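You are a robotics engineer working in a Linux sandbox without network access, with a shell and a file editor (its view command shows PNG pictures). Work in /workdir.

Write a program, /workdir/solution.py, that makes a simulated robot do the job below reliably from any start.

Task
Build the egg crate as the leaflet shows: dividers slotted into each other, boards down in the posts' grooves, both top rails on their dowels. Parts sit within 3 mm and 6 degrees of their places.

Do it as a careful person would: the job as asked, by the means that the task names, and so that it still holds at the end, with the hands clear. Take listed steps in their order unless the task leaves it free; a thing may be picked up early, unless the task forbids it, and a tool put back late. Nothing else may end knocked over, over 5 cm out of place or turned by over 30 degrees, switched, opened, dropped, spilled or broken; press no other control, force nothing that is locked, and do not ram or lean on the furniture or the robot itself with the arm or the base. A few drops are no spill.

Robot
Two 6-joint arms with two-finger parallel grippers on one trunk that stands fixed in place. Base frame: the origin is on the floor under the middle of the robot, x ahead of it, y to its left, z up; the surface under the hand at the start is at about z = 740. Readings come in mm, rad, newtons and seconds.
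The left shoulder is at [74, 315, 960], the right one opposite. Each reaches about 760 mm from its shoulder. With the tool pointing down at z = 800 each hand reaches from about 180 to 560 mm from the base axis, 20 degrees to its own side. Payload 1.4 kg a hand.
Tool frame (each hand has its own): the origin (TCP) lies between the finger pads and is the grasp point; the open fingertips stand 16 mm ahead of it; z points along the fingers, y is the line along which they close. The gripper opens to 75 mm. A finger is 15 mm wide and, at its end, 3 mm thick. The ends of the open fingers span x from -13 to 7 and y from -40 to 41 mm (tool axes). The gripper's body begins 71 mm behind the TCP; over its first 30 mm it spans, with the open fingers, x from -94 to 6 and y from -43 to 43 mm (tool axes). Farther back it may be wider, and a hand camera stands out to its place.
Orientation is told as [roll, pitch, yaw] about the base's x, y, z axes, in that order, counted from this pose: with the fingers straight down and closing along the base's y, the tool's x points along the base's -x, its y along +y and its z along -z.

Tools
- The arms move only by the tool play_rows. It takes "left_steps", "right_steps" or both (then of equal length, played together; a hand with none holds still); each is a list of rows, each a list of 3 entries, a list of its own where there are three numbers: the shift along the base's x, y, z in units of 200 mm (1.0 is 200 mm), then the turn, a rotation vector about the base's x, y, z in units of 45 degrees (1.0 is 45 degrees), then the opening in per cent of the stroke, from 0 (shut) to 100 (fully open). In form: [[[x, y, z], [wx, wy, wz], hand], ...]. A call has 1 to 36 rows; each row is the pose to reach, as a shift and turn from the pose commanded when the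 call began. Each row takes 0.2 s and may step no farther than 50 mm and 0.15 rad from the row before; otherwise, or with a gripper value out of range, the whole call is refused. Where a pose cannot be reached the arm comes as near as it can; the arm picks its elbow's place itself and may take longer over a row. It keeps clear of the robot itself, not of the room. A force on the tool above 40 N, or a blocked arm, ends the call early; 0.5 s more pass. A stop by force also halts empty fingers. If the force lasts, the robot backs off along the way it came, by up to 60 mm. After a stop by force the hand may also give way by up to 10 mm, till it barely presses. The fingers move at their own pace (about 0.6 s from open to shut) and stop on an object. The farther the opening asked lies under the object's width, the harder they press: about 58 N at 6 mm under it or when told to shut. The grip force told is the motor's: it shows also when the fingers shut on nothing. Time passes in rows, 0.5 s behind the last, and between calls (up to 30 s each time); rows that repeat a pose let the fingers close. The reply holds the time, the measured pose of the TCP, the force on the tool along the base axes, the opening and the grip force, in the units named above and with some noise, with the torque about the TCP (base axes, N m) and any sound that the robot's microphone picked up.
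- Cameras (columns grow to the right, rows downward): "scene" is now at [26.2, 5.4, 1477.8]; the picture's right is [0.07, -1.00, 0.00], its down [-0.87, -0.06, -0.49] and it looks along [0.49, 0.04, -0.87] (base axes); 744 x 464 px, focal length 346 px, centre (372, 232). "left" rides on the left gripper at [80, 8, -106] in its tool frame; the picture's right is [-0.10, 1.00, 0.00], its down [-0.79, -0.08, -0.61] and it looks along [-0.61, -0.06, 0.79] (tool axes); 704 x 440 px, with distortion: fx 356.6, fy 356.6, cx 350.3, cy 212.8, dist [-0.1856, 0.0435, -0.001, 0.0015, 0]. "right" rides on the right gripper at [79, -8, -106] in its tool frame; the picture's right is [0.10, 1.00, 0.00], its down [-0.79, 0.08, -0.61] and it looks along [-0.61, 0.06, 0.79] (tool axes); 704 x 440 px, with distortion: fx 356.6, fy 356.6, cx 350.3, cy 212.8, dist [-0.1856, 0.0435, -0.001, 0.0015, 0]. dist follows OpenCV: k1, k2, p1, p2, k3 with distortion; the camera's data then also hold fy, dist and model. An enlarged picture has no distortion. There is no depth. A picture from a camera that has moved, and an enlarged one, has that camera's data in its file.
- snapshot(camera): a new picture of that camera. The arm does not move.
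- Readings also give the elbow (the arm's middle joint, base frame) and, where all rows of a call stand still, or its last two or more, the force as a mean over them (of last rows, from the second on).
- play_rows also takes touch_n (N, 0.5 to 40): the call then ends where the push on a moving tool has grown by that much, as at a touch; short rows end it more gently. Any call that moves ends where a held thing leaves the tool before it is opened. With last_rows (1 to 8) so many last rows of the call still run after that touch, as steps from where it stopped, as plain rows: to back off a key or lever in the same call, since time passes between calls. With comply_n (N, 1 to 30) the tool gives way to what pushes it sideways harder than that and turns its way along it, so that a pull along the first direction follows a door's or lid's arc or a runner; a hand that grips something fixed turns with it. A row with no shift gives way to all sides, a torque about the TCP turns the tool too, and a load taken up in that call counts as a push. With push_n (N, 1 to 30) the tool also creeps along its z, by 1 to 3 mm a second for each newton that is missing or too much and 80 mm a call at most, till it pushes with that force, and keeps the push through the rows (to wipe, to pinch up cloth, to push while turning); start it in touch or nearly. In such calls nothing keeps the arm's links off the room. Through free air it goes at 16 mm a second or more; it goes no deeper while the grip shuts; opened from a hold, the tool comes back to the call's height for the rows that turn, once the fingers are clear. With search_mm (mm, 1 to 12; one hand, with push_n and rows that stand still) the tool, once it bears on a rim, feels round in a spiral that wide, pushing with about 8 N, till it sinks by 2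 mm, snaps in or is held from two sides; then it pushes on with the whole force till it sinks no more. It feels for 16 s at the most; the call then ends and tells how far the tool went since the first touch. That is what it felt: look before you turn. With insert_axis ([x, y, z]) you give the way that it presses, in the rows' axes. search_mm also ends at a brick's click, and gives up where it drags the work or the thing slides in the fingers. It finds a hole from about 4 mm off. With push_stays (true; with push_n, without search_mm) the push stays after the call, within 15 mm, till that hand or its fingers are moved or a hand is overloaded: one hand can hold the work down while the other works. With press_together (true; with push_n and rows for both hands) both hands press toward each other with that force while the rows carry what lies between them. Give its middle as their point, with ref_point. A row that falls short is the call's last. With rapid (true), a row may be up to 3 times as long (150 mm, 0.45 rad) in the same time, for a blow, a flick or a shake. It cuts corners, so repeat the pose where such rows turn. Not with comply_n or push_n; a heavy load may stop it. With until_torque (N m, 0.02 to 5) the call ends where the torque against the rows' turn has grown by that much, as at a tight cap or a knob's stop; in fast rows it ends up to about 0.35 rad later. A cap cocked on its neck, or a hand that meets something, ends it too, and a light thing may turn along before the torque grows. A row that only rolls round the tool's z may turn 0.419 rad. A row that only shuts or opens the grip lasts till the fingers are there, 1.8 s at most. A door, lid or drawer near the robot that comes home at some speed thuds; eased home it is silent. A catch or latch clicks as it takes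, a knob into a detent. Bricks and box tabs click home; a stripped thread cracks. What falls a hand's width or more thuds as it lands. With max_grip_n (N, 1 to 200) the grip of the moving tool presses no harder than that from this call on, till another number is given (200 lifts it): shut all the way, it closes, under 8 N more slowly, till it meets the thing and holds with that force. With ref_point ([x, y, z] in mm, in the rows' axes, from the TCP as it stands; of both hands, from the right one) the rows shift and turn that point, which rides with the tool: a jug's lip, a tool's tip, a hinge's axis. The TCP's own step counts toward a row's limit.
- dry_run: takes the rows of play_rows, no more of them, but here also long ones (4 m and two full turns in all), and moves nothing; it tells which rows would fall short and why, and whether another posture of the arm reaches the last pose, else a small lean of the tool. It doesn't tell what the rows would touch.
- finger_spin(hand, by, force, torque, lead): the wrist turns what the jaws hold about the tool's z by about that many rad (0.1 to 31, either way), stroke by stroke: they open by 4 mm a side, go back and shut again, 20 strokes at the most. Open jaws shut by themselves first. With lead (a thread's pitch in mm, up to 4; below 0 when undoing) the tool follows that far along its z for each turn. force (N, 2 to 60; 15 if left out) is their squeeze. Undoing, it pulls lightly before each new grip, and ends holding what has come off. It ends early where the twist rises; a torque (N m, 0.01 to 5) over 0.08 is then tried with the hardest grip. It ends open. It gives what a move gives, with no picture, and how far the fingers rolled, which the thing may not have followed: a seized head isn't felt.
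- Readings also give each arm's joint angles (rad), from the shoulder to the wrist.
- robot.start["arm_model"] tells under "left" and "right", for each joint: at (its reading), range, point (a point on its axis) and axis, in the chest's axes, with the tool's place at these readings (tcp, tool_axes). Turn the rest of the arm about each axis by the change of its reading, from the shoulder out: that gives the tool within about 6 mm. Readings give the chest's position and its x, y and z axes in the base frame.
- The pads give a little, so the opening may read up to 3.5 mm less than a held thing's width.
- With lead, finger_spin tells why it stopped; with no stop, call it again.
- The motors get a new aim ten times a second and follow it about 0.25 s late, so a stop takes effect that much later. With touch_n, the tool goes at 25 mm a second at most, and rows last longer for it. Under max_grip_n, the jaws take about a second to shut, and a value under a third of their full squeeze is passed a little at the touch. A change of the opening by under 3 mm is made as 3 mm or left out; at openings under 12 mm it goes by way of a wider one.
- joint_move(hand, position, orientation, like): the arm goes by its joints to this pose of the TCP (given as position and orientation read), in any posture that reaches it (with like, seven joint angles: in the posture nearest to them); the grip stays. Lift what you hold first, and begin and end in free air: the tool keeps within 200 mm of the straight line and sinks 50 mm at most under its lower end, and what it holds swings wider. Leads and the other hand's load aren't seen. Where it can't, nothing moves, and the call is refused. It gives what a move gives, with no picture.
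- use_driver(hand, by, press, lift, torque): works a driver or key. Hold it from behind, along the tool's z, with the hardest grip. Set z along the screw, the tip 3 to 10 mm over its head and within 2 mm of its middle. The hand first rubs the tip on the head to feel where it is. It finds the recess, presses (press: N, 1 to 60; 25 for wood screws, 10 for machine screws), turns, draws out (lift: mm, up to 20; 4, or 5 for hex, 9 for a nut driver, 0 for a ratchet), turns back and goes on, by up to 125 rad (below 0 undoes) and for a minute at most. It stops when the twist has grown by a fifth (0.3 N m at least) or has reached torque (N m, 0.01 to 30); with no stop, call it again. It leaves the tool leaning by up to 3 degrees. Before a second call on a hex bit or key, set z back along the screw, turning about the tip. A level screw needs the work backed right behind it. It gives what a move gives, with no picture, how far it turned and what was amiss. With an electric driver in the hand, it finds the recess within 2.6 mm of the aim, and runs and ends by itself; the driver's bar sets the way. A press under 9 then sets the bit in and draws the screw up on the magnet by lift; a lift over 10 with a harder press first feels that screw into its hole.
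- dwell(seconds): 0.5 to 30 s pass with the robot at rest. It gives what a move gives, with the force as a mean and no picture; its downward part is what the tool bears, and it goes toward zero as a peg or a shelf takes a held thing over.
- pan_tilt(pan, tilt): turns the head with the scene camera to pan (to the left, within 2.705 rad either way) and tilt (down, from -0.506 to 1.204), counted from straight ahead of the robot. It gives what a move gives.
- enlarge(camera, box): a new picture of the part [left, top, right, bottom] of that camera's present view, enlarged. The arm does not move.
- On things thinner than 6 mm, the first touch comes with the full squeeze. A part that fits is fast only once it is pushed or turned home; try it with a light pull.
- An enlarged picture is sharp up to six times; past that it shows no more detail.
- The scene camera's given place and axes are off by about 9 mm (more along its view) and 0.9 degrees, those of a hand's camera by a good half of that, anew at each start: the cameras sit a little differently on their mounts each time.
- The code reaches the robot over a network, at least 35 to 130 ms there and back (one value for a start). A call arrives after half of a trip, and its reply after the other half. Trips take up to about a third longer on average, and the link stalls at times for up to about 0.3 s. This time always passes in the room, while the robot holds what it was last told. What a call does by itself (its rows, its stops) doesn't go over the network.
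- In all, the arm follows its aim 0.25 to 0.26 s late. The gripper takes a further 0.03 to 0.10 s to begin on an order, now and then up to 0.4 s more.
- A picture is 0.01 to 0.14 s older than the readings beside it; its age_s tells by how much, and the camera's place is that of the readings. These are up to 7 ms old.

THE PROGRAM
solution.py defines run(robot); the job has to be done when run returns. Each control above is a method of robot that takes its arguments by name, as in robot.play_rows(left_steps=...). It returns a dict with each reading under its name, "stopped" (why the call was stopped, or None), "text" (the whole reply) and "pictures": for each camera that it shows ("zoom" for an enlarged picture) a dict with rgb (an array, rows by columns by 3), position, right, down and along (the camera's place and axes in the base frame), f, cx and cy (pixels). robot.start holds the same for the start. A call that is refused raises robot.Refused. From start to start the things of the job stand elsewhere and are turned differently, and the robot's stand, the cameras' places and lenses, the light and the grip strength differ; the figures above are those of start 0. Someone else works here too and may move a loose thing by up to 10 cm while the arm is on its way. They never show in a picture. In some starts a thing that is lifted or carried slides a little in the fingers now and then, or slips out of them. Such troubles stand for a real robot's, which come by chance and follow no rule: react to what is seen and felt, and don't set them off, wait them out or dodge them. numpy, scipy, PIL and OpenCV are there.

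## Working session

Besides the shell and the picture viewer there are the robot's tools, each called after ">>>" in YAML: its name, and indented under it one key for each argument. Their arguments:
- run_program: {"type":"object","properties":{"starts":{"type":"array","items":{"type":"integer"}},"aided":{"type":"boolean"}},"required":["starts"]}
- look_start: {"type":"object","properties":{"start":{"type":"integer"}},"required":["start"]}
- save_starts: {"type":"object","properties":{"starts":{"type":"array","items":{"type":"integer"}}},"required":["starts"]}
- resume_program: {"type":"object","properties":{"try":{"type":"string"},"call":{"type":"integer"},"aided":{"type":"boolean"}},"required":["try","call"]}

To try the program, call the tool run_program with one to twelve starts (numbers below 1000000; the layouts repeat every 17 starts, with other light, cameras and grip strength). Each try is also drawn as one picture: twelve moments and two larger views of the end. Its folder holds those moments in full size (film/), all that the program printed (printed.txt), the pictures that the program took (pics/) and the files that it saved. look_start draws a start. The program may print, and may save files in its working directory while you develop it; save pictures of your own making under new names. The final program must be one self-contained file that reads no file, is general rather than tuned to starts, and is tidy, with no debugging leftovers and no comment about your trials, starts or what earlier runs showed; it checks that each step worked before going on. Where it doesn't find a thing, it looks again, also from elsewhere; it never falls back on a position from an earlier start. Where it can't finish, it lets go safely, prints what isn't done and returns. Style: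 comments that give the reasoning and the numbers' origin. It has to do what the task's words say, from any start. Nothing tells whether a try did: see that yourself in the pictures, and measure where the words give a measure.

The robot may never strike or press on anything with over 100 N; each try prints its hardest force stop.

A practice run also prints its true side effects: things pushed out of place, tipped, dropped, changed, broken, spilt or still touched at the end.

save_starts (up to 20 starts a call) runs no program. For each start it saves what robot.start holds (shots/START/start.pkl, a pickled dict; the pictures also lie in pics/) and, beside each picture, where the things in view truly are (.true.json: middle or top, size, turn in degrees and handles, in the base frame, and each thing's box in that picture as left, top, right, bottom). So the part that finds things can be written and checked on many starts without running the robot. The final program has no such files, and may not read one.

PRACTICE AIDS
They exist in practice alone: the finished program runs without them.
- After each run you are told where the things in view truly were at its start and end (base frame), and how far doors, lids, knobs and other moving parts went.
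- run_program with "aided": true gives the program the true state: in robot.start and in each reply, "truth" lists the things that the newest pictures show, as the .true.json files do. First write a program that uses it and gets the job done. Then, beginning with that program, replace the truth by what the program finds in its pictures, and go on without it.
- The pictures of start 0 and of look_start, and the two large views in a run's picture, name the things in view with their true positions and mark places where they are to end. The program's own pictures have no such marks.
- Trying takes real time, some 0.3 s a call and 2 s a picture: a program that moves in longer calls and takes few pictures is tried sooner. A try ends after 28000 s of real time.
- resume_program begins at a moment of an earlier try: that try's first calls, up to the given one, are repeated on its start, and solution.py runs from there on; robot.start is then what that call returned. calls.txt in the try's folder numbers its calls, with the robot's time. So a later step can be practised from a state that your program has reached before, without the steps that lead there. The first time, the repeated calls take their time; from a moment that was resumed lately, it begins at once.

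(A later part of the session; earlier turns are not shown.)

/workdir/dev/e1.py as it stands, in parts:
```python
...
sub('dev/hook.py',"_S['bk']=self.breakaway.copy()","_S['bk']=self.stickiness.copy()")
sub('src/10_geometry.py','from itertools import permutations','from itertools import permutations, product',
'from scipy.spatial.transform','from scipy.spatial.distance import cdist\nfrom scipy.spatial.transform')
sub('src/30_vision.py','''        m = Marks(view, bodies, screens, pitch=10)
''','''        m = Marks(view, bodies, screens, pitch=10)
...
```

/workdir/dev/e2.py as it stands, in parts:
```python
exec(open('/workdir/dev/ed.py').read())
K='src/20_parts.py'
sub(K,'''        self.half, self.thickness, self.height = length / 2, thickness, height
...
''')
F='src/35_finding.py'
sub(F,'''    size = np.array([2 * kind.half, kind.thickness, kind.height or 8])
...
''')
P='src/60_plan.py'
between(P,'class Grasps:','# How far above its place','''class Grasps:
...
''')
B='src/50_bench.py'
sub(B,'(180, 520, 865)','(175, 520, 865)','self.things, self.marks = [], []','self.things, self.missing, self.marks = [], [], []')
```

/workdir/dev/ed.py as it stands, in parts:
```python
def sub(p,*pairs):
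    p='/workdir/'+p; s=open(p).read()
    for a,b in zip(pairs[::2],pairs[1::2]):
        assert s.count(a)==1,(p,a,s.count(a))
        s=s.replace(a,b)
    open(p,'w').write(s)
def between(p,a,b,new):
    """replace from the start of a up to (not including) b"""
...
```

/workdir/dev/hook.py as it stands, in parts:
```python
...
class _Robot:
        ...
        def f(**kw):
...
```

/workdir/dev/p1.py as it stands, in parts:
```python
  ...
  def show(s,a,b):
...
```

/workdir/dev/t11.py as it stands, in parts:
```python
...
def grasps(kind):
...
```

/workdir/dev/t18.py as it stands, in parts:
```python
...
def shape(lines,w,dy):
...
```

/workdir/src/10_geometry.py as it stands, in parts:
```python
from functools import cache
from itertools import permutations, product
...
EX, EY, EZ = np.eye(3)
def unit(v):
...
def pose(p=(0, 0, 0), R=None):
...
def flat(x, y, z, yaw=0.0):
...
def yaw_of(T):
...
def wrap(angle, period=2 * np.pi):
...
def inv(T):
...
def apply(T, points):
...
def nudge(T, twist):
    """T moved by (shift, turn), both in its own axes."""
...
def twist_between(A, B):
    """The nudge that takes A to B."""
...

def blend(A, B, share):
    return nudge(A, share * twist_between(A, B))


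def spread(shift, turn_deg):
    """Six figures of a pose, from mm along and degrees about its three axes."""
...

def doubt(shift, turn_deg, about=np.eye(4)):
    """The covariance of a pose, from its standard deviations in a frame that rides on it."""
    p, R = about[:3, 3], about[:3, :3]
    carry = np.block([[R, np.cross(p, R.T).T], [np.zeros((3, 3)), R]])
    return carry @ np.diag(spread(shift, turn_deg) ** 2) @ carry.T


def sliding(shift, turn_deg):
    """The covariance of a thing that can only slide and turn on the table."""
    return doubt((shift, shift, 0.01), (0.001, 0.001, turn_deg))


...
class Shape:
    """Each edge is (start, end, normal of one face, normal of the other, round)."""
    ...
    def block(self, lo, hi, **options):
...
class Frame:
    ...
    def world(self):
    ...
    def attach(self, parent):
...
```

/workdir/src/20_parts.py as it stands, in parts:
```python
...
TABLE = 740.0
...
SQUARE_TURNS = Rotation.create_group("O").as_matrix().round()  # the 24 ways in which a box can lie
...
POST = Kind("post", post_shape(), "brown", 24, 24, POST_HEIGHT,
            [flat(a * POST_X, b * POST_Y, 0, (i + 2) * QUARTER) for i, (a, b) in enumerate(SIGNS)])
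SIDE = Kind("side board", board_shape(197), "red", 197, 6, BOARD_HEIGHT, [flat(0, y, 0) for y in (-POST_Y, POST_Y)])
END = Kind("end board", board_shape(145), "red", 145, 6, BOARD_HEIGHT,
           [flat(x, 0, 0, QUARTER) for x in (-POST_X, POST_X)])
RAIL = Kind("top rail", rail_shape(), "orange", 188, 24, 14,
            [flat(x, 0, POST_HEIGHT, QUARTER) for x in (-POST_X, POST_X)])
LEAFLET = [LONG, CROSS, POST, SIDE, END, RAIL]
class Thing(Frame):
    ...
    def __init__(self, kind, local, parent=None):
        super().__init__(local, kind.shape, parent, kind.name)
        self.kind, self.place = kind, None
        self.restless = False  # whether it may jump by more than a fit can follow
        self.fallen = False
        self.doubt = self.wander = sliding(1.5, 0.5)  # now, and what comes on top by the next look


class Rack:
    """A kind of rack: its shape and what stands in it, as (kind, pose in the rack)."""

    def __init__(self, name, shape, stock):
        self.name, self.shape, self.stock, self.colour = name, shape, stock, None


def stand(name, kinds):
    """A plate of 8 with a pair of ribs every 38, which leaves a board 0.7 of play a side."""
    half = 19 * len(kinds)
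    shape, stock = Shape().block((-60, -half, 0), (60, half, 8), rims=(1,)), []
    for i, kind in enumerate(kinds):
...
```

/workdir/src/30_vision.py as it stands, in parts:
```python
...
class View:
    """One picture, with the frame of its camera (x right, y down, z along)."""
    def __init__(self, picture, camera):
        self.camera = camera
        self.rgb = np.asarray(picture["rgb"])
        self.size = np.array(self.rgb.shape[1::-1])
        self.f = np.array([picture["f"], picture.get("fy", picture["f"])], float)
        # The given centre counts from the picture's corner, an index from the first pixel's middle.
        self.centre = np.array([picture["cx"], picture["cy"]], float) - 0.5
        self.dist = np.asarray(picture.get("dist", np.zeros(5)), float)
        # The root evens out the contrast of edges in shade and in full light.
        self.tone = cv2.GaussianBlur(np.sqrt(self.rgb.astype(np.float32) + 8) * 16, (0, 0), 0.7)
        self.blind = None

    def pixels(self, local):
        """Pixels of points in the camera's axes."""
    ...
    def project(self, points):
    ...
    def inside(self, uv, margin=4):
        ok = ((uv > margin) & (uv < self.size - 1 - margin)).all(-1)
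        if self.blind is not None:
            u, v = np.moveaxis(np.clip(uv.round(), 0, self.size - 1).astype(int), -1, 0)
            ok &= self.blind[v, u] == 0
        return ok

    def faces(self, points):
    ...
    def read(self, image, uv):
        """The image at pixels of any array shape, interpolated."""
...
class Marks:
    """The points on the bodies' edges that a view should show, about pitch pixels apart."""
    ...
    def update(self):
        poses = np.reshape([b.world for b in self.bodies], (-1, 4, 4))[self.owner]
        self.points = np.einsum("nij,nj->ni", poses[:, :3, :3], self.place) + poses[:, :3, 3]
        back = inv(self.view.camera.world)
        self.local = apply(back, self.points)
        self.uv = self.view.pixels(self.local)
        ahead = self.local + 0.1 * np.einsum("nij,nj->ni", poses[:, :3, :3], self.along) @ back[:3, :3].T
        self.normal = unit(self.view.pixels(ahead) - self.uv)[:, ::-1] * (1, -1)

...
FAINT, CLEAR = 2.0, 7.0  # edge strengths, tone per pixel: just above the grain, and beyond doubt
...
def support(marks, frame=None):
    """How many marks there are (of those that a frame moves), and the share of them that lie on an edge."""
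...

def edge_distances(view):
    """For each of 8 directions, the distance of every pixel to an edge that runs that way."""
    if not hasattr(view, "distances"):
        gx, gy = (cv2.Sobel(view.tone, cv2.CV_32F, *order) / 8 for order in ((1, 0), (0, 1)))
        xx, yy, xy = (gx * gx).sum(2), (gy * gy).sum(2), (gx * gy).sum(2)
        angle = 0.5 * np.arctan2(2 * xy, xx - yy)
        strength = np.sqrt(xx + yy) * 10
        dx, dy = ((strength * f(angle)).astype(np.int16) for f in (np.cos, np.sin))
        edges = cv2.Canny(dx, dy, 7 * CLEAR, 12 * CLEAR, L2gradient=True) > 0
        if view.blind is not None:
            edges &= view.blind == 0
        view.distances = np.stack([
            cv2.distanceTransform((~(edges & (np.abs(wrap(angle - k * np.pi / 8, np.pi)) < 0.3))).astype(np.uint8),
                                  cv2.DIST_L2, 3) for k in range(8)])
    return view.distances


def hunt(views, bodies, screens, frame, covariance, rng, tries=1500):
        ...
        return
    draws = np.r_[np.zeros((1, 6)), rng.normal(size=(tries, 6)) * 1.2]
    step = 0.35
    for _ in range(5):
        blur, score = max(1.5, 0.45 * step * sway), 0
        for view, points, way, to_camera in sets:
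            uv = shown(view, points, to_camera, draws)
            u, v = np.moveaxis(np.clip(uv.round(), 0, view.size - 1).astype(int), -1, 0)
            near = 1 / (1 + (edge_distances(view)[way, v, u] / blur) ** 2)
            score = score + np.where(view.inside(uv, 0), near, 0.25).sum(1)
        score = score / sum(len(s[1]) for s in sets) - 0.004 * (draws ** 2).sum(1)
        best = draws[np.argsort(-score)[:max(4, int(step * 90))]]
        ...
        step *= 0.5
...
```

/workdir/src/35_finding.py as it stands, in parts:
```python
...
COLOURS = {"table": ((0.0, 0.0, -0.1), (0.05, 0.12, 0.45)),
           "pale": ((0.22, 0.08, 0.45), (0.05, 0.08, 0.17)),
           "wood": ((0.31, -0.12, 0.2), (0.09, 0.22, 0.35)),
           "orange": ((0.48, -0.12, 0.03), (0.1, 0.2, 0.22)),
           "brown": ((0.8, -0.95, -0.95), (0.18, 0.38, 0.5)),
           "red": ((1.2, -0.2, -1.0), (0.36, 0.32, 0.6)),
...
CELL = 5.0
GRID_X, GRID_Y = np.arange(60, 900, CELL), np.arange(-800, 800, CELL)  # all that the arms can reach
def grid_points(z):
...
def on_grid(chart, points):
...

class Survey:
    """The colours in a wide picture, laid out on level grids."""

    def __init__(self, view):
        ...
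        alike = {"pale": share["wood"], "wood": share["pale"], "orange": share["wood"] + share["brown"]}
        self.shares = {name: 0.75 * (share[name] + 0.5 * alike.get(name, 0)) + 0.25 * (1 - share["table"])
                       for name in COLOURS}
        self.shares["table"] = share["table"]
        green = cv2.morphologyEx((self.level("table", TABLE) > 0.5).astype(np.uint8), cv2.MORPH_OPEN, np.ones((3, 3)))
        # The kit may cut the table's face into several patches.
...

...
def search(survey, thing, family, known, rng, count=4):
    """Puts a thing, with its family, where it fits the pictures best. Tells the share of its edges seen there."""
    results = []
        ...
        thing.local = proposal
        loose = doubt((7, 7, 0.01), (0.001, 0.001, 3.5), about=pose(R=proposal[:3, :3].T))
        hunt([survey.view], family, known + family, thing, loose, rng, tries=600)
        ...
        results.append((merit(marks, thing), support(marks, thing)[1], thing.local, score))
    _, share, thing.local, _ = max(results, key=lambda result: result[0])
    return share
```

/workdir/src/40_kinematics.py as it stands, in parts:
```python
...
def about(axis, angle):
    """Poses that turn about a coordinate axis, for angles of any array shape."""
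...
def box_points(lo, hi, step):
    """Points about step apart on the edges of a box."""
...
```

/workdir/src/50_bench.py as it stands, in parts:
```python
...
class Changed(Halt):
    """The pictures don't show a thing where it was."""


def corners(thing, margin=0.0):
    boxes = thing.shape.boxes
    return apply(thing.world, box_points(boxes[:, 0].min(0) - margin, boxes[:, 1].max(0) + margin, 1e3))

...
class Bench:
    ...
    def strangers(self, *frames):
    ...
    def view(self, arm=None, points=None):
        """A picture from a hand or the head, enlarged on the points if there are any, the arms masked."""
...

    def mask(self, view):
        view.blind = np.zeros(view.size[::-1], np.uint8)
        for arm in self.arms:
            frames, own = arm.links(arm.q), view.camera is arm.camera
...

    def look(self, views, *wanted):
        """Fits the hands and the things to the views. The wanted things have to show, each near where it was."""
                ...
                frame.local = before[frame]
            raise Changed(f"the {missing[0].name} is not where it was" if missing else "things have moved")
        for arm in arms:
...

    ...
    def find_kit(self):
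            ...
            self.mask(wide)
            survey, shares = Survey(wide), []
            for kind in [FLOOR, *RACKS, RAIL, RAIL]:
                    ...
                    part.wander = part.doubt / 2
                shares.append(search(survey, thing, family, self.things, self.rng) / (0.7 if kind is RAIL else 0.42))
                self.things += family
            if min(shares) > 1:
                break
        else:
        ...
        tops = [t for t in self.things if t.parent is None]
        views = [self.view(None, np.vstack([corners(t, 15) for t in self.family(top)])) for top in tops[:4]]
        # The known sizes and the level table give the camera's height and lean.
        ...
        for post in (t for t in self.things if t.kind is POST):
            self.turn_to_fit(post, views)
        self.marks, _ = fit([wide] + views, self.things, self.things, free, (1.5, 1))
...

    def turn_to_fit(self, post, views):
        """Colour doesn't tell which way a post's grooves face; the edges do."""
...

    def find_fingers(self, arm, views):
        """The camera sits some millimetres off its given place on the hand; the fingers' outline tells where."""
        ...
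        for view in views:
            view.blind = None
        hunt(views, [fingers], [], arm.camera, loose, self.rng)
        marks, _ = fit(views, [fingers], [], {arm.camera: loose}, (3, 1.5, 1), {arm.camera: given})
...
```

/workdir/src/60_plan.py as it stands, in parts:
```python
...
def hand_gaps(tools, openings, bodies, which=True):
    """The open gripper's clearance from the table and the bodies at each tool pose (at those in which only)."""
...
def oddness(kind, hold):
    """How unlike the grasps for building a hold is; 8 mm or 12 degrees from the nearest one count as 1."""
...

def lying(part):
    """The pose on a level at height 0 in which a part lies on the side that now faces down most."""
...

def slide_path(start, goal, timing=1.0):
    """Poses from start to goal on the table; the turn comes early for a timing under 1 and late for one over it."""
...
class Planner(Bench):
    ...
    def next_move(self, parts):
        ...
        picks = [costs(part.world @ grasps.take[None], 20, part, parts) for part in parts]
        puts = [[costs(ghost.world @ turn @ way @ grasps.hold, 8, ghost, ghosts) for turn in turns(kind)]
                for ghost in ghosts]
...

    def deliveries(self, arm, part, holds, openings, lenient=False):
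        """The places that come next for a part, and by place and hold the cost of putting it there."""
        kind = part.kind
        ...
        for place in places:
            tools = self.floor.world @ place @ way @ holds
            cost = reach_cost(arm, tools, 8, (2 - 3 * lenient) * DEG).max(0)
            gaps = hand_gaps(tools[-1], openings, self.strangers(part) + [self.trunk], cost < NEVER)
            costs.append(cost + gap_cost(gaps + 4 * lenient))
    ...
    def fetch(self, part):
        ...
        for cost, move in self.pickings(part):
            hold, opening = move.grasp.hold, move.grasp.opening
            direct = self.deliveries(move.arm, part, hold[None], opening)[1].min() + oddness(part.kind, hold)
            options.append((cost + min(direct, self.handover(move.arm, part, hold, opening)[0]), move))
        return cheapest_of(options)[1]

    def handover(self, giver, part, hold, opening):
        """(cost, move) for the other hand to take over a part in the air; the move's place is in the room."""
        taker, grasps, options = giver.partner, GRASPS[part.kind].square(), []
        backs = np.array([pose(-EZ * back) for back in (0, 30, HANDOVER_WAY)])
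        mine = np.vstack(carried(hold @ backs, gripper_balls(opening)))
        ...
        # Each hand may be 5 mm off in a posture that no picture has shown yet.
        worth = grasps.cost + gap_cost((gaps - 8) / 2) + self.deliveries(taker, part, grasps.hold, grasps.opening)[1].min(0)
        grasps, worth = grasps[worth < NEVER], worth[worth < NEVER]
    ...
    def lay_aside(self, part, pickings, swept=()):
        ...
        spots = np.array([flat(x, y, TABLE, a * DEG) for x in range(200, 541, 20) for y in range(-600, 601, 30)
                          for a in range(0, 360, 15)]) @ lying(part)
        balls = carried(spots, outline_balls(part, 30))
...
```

```bash
cd /workdir && export OMP_NUM_THREADS=1 && cat > src/37_fallen.py <<'EOF'
# ----------------------------------------------------------------------------
# Finding a part that has fallen: it may lie any way round, on or between the other things
# ----------------------------------------------------------------------------
def first_hits(view, pixels, bodies):
    """How far along the view each pixel meets a body or else the table, which body (or -1), and where."""
    T = view.camera.world
    rays = view.rays(pixels) @ T[:3, :3].T
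    depth, owner = (TABLE - T[2, 3]) / np.minimum(rays[:, 2], -1e-3), np.full(len(rays), -1)
    for i, body in enumerate(bodies):
        back = inv(body.world)
        start, scale = apply(back, T[:3, 3]), 1 / (back[:3, :3] @ rays.T + 1e-9)
        for box in body.shape.boxes:
            t = (box - start)[:, :, None] * scale
            enter, leave = np.minimum(*t).max(0), np.maximum(*t).min(0)
            hit = (enter < leave) & (enter > 0) & (enter < depth)
            depth[hit], owner[hit] = enter[hit], i
    return depth, owner, T[:3, 3] + rays * depth[:, None]


def height_chart(bodies):
    """The height of the highest thing over each cell of the table."""
    chart = np.full((len(GRID_X), len(GRID_Y)), TABLE, np.float32)
    boxes = [apply(body.world, box_points(*box, 1e3)) for body in bodies for box in body.shape.boxes]
    for points in sorted(boxes, key=lambda points: points[:, 2].max()):
        cells = ((points[:, 1::-1] - (GRID_Y[0], GRID_X[0])) / CELL).round().astype(np.int32)
        cv2.fillConvexPoly(chart, cv2.convexHull(cells), float(points[:, 2].max()))
    return chart


@cache
def box_faces(kind):
    """Points on the faces of a part's main box, about its middle, with their normals and shares of the broadest face."""
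    rows = []
    for axis, side in product(range(3), (-1, 1)):
        ticks = [((np.arange(n) + 0.5) / n - 0.5) * extent for extent in kind.size for n in [min(int(extent / 14) + 1, 8)]]
        ticks[axis] = [side * kind.size[axis] / 2]
        points = list(product(*ticks))
        rows += [(*p, *side * np.eye(3)[axis], kind.size.min() / kind.size[axis] / len(points)) for p in points]
    return np.array(rows, np.float32)


class Clues:
    """What a view shows beyond the known things: a part's colour where another should be, and edges of nothing known."""

    def __init__(self, view, kind, known, screens, open_table):
        self.view, self.kind = view, kind
        pixels = np.stack(np.meshgrid(*(np.arange(0, n, 2.0) for n in view.size)), -1)
        depth, owner, spots = (a.reshape(*pixels.shape[:2], -1).squeeze() for a in first_hits(view, pixels, known + screens))
        clear = view.inside(pixels, 0)
        table = clear & (owner < 0) & (on_grid(open_table, spots) > 0)
        shares = {name: share[::2, ::2] for name, share in colour_shares(view, pixels[table if table.any() else clear])[0].items()}
        self.gain = (shares[kind.colour] - shares["table"]) * table
        for i, thing in enumerate(known):
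            self.gain += (shares[kind.colour] - shares[thing.kind.colour or "dark"]) * (owner == i)
        self.depth = np.where(clear, depth, 0)
        explained = np.zeros_like(view.blind)
        u, v = Marks(view, known, known + screens, pitch=2).uv.round().astype(int).T
        explained[v, u] = 1
        foreign = cv2.resize(((owner < 0) & ~table | (owner >= len(known))).astype(np.uint8), view.size)
        unexplained = View.masked(view, view.blind | foreign | cv2.dilate(explained, np.ones((5, 5))))
        self.distances = edge_distances(unexplained)
        outline = Shape().block(-kind.size / 2, kind.size / 2).samples
        self.outline = outline[outline[:, 13] % int(kind.size.max() / 14) == 0].astype(np.float32)

    def score(self, poses, blur):
        """For poses of the main box's middle; about 1 each for a whole face of its colour and for all its edges."""
        to_camera = (inv(self.view.camera.world) @ poses).astype(np.float32)
        R, t = to_camera[:, :3, :3].transpose(0, 2, 1), to_camera[:, None, :3, 3]
        sight = unit(-t @ to_camera[:, :3, :3])[:, 0]

        def shown(points):
            local = points @ R + t
            uv = self.view.pixels(local)
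            u, v = np.moveaxis(np.clip(uv, 0, self.view.size - 2).round().astype(int), -1, 0)
            return uv, u, v, (np.abs(uv - np.stack([u, v], -1)).max(-1) < 1) & (local[..., 2] < self.depth[v // 2, u // 2] + 8)

        faces = box_faces(self.kind)
        _, u, v, seen = shown(faces[:, :3])
        colour = (self.gain[v // 2, u // 2] * seen * np.maximum(sight @ faces[:, 3:6].T, 0)) @ faces[:, 6]
        uv, u, v, seen = shown(self.outline[:, :3])
        seen &= np.maximum(sight @ self.outline[:, 6:9].T, sight @ self.outline[:, 9:12].T) > 0
        along = self.view.pixels((self.outline[:, :3] + self.outline[:, 3:6]) @ R + t) - uv
        way = np.round(np.arctan2(-along[..., 0], along[..., 1]) * 8 / np.pi).astype(int) % 8
        width = np.maximum(blur * self.view.f[0] / np.abs(t[..., 2]), 1.2)
        near = 1 / (1 + (self.distances[way, v, u] / width) ** 2)
        return colour + 2 * ((near - 0.25) * seen).mean(1)


def locate(kind, clues, chart, last, reach, rng, count=40000):
    """The pose that explains the clues best, and its score. last is where the part was, reach how far it may have got.

    Tumbled poses are let down on the chart of heights; the best of them then climb in ever smaller steps."""
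    middle, hull = last @ kind.middle, box_faces(kind)[:, :3]
    broad = SQUARE_TURNS[np.abs(SQUARE_TURNS[:, 2, kind.size.argmin()]).argmax()]
    tilts = rng.normal(size=(count, 3)) * (1, 1, 0) * rng.choice((0.01, 0.15, 0.4, 1.0), (count, 1))
    turn = Rotation.from_rotvec(tilts) * Rotation.from_rotvec(np.outer(rng.uniform(0, 2 * np.pi, count), EZ))
    poses = np.tile(middle, (count, 1, 1))
    poses[:, :3, :3] = turn.as_matrix() @ broad
    poses[:, :2, 3] += rng.normal(size=(count, 2)) * reach

    def lowest(poses):
        """How far each pose is above the things under it, and above the table."""
        points = hull @ poses[:, :3, :3].transpose(0, 2, 1) + poses[:, None, :3, 3]
        return (points[..., 2] - on_grid(chart, points)).min(1), points[..., 2].min(1) - TABLE

    def stirred(poses, step):
        out = poses.copy()
        size = step * rng.uniform(0.2, 1.3, (len(poses), 1)) * (rng.random((len(poses), 6)) < 0.6)
        twists = rng.normal(size=(len(poses), 6)) * size
        # A turn about each axis moves the farthest corner by about a step.
        out[:, :3, :3] = poses[:, :3, :3] @ Rotation.from_rotvec(
            twists[:, 3:] * 2 / np.maximum(np.roll(kind.size, 1), np.roll(kind.size, 2))).as_matrix()
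        out[:, :3, 3] += np.einsum("nij,nj->ni", poses[:, :3, :3], twists[:, :3])
        return out

    def worth(poses, blur):
        scores = np.concatenate([sum(c.score(some, blur) for c in clues) for some in np.array_split(poses, len(poses) // 4000 + 1)])
        over, above = lowest(poses)
        return scores - 0.02 * (np.maximum(over - 6, 0) + 3 * np.maximum(-above - 1, 0))

    # Some have dropped straight down, and some have slipped in between the things.
    poses[:count // 8] = stirred(np.tile(middle, (count // 8, 1, 1)), 10)
    over, above = lowest(poses)
    poses[:, 2, 3] -= over + (above - over) * np.clip(rng.uniform(-2, 1.5, count), 0, 1)
    poses[0] = middle
    for blur, seeds in ((8, 300), (8, 300), (6, 200), (5, 120), (4, 80), (3, 50), (2, 30), (1.5, 20), (1, 12), (0.7, 8)):
        poses = poses[np.argsort(-worth(poses, blur))[:seeds]]
        for _ in range(3):
            family = np.concatenate([poses, stirred(np.tile(poses, (3000 // seeds, 1, 1)), 1.5 * blur)])
            scores = worth(family, blur).reshape(-1, seeds)
            poses = family[scores.argmax(0) * seeds + np.arange(seeds)]
    scores = scores.max(0)
    return poses[scores.argmax()] @ inv(kind.middle), scores.max()
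EOF
cat > dev/e3.py <<'EOF'
exec(open('/workdir/dev/ed.py').read())
sub('src/10_geometry.py','from functools import cache','from contextlib import suppress\nfrom functools import cache',
'''def sliding(shift, turn_deg):
    """The covariance of a thing that can only slide and turn on the table."""
    return doubt((shift, shift, 0.01), (0.001, 0.001, turn_deg))
''','''def sliding(shift, turn_deg, lie=np.eye(4)):
    """The covariance of a thing that can only slide and turn on the table, where it lies like this pose."""
    return doubt((shift, shift, 0.01), (0.001, 0.001, turn_deg), pose(R=lie[:3, :3].T))
''')
sub('src/30_vision.py','''def edge_distances(view):
    """For each of 8 directions, the distance of every pixel to an edge that runs that way."""
    if not hasattr(view, "distances"):
        gx, gy = (cv2.Sobel(view.tone, cv2.CV_32F, *order) / 8 for order in ((1, 0), (0, 1)))
        xx, yy, xy = (gx * gx).sum(2), (gy * gy).sum(2), (gx * gy).sum(2)
        angle = 0.5 * np.arctan2(2 * xy, xx - yy)
        strength = np.sqrt(xx + yy) * 10
        dx, dy = ((strength * f(angle)).astype(np.int16) for f in (np.cos, np.sin))
        edges = cv2.Canny(dx, dy, 7 * CLEAR, 12 * CLEAR, L2gradient=True) > 0
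        if view.blind is not None:
            edges &= view.blind == 0
        view.distances = np.stack([
            cv2.distanceTransform((~(edges & (np.abs(wrap(angle - k * np.pi / 8, np.pi)) < 0.3))).astype(np.uint8),
                                  cv2.DIST_L2, 3) for k in range(8)])
    return view.distances
''','''def edge_distances(view, blind):
    """For each of 8 directions, the distance of every pixel to an edge, outside a mask, that runs that way."""
    gx, gy = (cv2.Sobel(view.tone, cv2.CV_32F, *order) / 8 for order in ((1, 0), (0, 1)))
    xx, yy, xy = (gx * gx).sum(2), (gy * gy).sum(2), (gx * gy).sum(2)
    angle = 0.5 * np.arctan2(2 * xy, xx - yy)
    strength = np.sqrt(xx + yy) * 10
    dx, dy = ((strength * f(angle)).astype(np.int16) for f in (np.cos, np.sin))
    edges = (cv2.Canny(dx, dy, 7 * CLEAR, 12 * CLEAR, L2gradient=True) > 0) & (blind == 0)
    return np.stack([cv2.distanceTransform(np.uint8(~edges | (np.abs(wrap(angle - k * np.pi / 8, np.pi)) > 0.3)),
                                           cv2.DIST_L2, 3) for k in range(8)])
''','''            near = 1 / (1 + (edge_distances(view)[way, v, u] / blur) ** 2)
''','''            near = 1 / (1 + (view.distances[way, v, u] / blur) ** 2)
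''','''        self.blind = None

''','''        self.cover(np.zeros(self.rgb.shape[:2], np.uint8))

    def cover(self, blind):
        """Leaves out the pixels in a mask."""
        self.blind, self._distances = blind, None

    @property
    def distances(self):
        if self._distances is None:
            self._distances = edge_distances(self, self.blind)
        return self._distances

''','''        ok = ((uv > margin) & (uv < self.size - 1 - margin)).all(-1)
        if self.blind is not None:
            u, v = np.moveaxis(np.clip(uv.round(), 0, self.size - 1).astype(int), -1, 0)
            ok &= self.blind[v, u] == 0
        return ok
''','''        u, v = np.moveaxis(np.clip(uv.round(), 0, self.size - 1).astype(int), -1, 0)
        return ((uv > margin) & (uv < self.size - 1 - margin)).all(-1) & (self.blind[v, u] == 0)
''')
sub('src/37_fallen.py','''        unexplained = View.masked(view, view.blind | foreign | cv2.dilate(explained, np.ones((5, 5))))
        self.distances = edge_distances(unexplained)
''','''        self.distances = edge_distances(view, view.blind | foreign | cv2.dilate(explained, np.ones((5, 5))))
''')
F='src/35_finding.py'
between(F,'class Survey:','        green = cv2','''def colour_shares(view, table):
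    """How likely each pixel is to show each colour, and its tint. Of the pixels in table, most show the table."""
    log = np.log(cv2.GaussianBlur(view.rgb.astype(np.float32), (0, 0), 0.7) + 6)
    tint = np.dstack([log[..., 0] - log[..., 1], log[..., 2] - log[..., 1], log[..., 1]])
    # The green table is the least red thing there.
    sample = view.read(tint, table)
    greenness = -2 * sample[:, 0] - sample[:, 1]
    tint -= np.median(sample[greenness >= np.quantile(greenness, 0.6)], 0)
    odds = {name: (1 + (((tint - mean) / sd) ** 2).sum(2) / 8) ** -5 / np.prod(sd) ** 0.5
            for name, (mean, sd) in COLOURS.items()}
    total = sum(odds.values()) + 0.02
    share = {name: (value / total).astype(np.float32) for name, value in odds.items()}
    # Pale, wood and orange shade into each other with the light, and any colour beats the table's.
    alike = {"pale": share["wood"], "wood": share["pale"], "orange": share["wood"] + share["brown"]}
    shares = {name: 0.75 * (share[name] + 0.5 * alike.get(name, 0)) + 0.25 * (1 - share["table"]) for name in COLOURS}
    return {**shares, "table": share["table"]}, tint


class Survey:
    """The colours in a wide picture, laid out on level grids."""

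    def __init__(self, view):
        self.view, self.levels = view, {}
        ahead = grid_points(TABLE)[(GRID_X > 300) & (GRID_X < 700)][:, np.abs(GRID_Y) < 480].reshape(-1, 3)
        self.shares, tint = colour_shares(view, view.project(ahead))
''')
sub(F,'(1 - share["table"])\n\n    def level','(1 - self.shares["table"])\n\n    def level',
'loose = doubt((7, 7, 0.01), (0.001, 0.001, 3.5), about=pose(R=proposal[:3, :3].T))','loose = sliding(7, 3.5, proposal)',
'Tells the share of its edges seen there."""','Tells whether enough of its edges show."""',
'''    return share
''' if False else '''key=lambda result: result[0])
    return share''','''key=lambda result: result[0])
    # A rail's few edges fit many things; most of a rack's are dark on dark.
    return share > (0.7 if thing.kind is RAIL else 0.42)''')
K='src/20_parts.py'
sub(K,'''by the next look

''','''by the next look

    def lying(self):
        """The pose on a level at height 0 in which it lies on the side that now faces down most."""
        R = SQUARE_TURNS[(SQUARE_TURNS[:, 2] @ self.world[2, :3]).argmax()]
        return pose(EZ * (np.abs(R[2]) @ self.kind.size) / 2, R) @ inv(self.kind.middle)

    def rest_on_table(self):
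        lie = self.lying()
        level = self.world @ inv(lie)
        self.parent, self.local, self.restless = None, flat(*level[:2, 3], TABLE, yaw_of(level)) @ lie, False
        self.doubt, self.wander = sliding(4, 3, lie), sliding(1.5, 0.5, lie)

''')
P='src/60_plan.py'
between(P,'def lying(part):','def slide_path(','')
sub(P,'@ lying(part)','@ part.lying()',
'def deliveries(self, arm, part, holds, openings, lenient=False):','def deliveries(self, arm, part, grasps, lenient=False):',
'by place and hold the cost','by place and grasp the cost','@ way @ holds','@ way @ grasps.hold','hand_gaps(tools[-1], openings, self.strangers','hand_gaps(tools[-1], grasps.opening, self.strangers',
'''            hold, opening = move.grasp.hold, move.grasp.opening
            direct = self.deliveries(move.arm, part, hold[None], opening)[1].min() + oddness(part.kind, hold)
            options.append((cost + min(direct, self.handover(move.arm, part, hold, opening)[0]), move))
''','''            direct = self.deliveries(move.arm, part, move.grasp[None])[1].min() + oddness(part.kind, move.grasp.hold)
            options.append((cost + min(direct, self.handover(move.arm, part, move.grasp)[0]), move))
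''','def handover(self, giver, part, hold, opening):','def handover(self, giver, part, grasp):',
'''        backs = np.array([pose(-EZ * back)''','''        hold, opening = grasp.hold, grasp.opening
        backs = np.array([pose(-EZ * back)''','self.deliveries(taker, part, grasps.hold, grasps.opening)','self.deliveries(taker, part, grasps)')
B='src/50_bench.py'
sub(B,'''    """The pictures don't show a thing where it was."""
''','''    """The pictures don't show a thing where it was."""

    def __init__(self, thing=None):
        super().__init__(f"the {thing.name} is not where it was" if thing else "things have moved")
        self.thing = thing
''','''raise Changed(f"the {missing[0].name} is not where it was" if missing else "things have moved")''','raise Changed(*missing[:1])',
'        view.blind = np.zeros(view.size[::-1], np.uint8)\n','        view.cover(np.zeros_like(view.blind))\n',
'            view.blind = None\n','            view.cover(np.zeros_like(view.blind))\n',
'survey, shares = Survey(wide), []','survey, found = Survey(wide), []',
'shares.append(search(survey, thing, family, self.things, self.rng) / (0.7 if kind is RAIL else 0.42))','found.append(search(survey, thing, family, self.things, self.rng))',
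'if min(shares) > 1:','if all(found):',
'self.turn_to_fit(post, views)','self.turn_to_fit(post, views, upright=True)',
'views = [self.view(None, np.vstack([corners(t, 15) for t in self.family(top)])) for top in tops[:4]]','views = [self.close_up(top) for top in tops[:4]]',
'''    def mask(self, view):''','''    def close_up(self, thing):
        return self.view(None, np.vstack([corners(t, 15) for t in self.family(thing)]))

    def mask(self, view):''')
between(B,'    def turn_to_fit(','    def find_fingers(','''    def turn_to_fit(self, part, views, upright=False):
        """Colour doesn't tell which way grooves and slots face; the edges do. What has neither is taken as upright."""
        options, start = [], part.local
        for turn in part.kind.alike():
            part.local = start @ turn
            marks = [Marks(view, [part], self.things, pitch=3) for view in views]
            marks = [m for m in marks if len(m.uv)]
            for m in marks:
                m.search(3)
            count, share = support(marks)
            worth = count * (share - 0.55) + 3 * np.allclose(turn, np.eye(4))
            options.append((worth + 1e4 * part.world[2, 2] * (upright or part.kind in (SIDE, END, RAIL)), part.local))
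        part.local = max(options, key=lambda option: option[0])[1]
        # Its covariances count in its own axes.
        carry = carrying(inv(part.local) @ start)
        part.doubt, part.wander = carry @ part.doubt @ carry.T, carry @ part.wander @ carry.T

''')
sub('src/10_geometry.py','''def doubt(shift, turn_deg, about=np.eye(4)):
    """The covariance of a pose, from its standard deviations in a frame that rides on it."""
    p, R = about[:3, 3], about[:3, :3]
    carry = np.block([[R, np.cross(p, R.T).T], [np.zeros((3, 3)), R]])
    return carry @ np.diag(spread(shift, turn_deg) ** 2) @ carry.T
''','''def carrying(T):
    """The matrix that takes a nudge in the axes of a pose to its parent's."""
    R = T[:3, :3]
    return np.block([[R, np.cross(T[:3, 3], R.T).T], [np.zeros((3, 3)), R]])


def doubt(shift, turn_deg, about=np.eye(4)):
    """The covariance of a pose, from its standard deviations in a frame that rides on it."""
    return carrying(about) @ np.diag(spread(shift, turn_deg) ** 2) @ carrying(about).T
''','''def blend(A, B, share):
    return nudge(A, share * twist_between(A, B))


''','')
open('/workdir/'+B,'a').write('''
    # -- looking round again
    def lose(self, part):
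        part.attach(None)
        part.place = None
        self.things.remove(part)
        self.missing.append(part)

    def confirm(self, thing):
        with suppress(Changed):
            self.look([self.close_up(thing)], thing)
            return True
        return False

    def take_stock(self, suspect):
        """Finds again what has been moved on the table. Parts that don't show, and a suspect one, go missing."""
        survey = Survey(self.view())
        for top in [t for t in self.things if t.parent is None]:
            family, before = self.family(top), top.local
            if not self.confirm(top):
                top.doubt = sliding(3, 1.5, before)
                if not (search(survey, top, family, self.strangers(top), self.rng) and self.confirm(top)):
                    top.local = before
                    if top.kind in LEAFLET:
                        self.lose(top)
                    continue
                suspect = None if suspect in family else suspect
            for part in (t for t in family if t.kind in LEAFLET):
                count, share = support(self.marks, part)
                if part is suspect or count > 30 and share < 0.3:
                    self.lose(part)

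    def clues(self, view, kind):
        return Clues(view, kind, self.things, [self.trunk], self.open_table)

    def adopt(self, part):
        """Takes a fallen part, as found, back among the things; it rides on what it lies on."""
        self.missing.remove(part)
        self.things.append(part)
        part.fallen, part.restless = True, False
        part.doubt, part.wander = doubt(2, 2, part.kind.middle), doubt(0.7, 0.7, part.kind.middle)
        heights = corners(part)[:, 2] - TABLE
        if np.sort(heights)[3] < 3.5:
            part.rest_on_table()
        elif heights.min() > 4 or part.kind is POST:
            middle = (part.world @ part.kind.middle)[:3, 3]
            for top in (t for t in self.things if t.kind not in LEAFLET):
                if (np.abs(apply(inv(top.world), middle)) < top.shape.boxes[0, 1])[:2].all():
                    part.attach(top)
''')
EOF
python3 dev/e3.py && grep -n "blend" src/*.py
```

```text
(no output)
```

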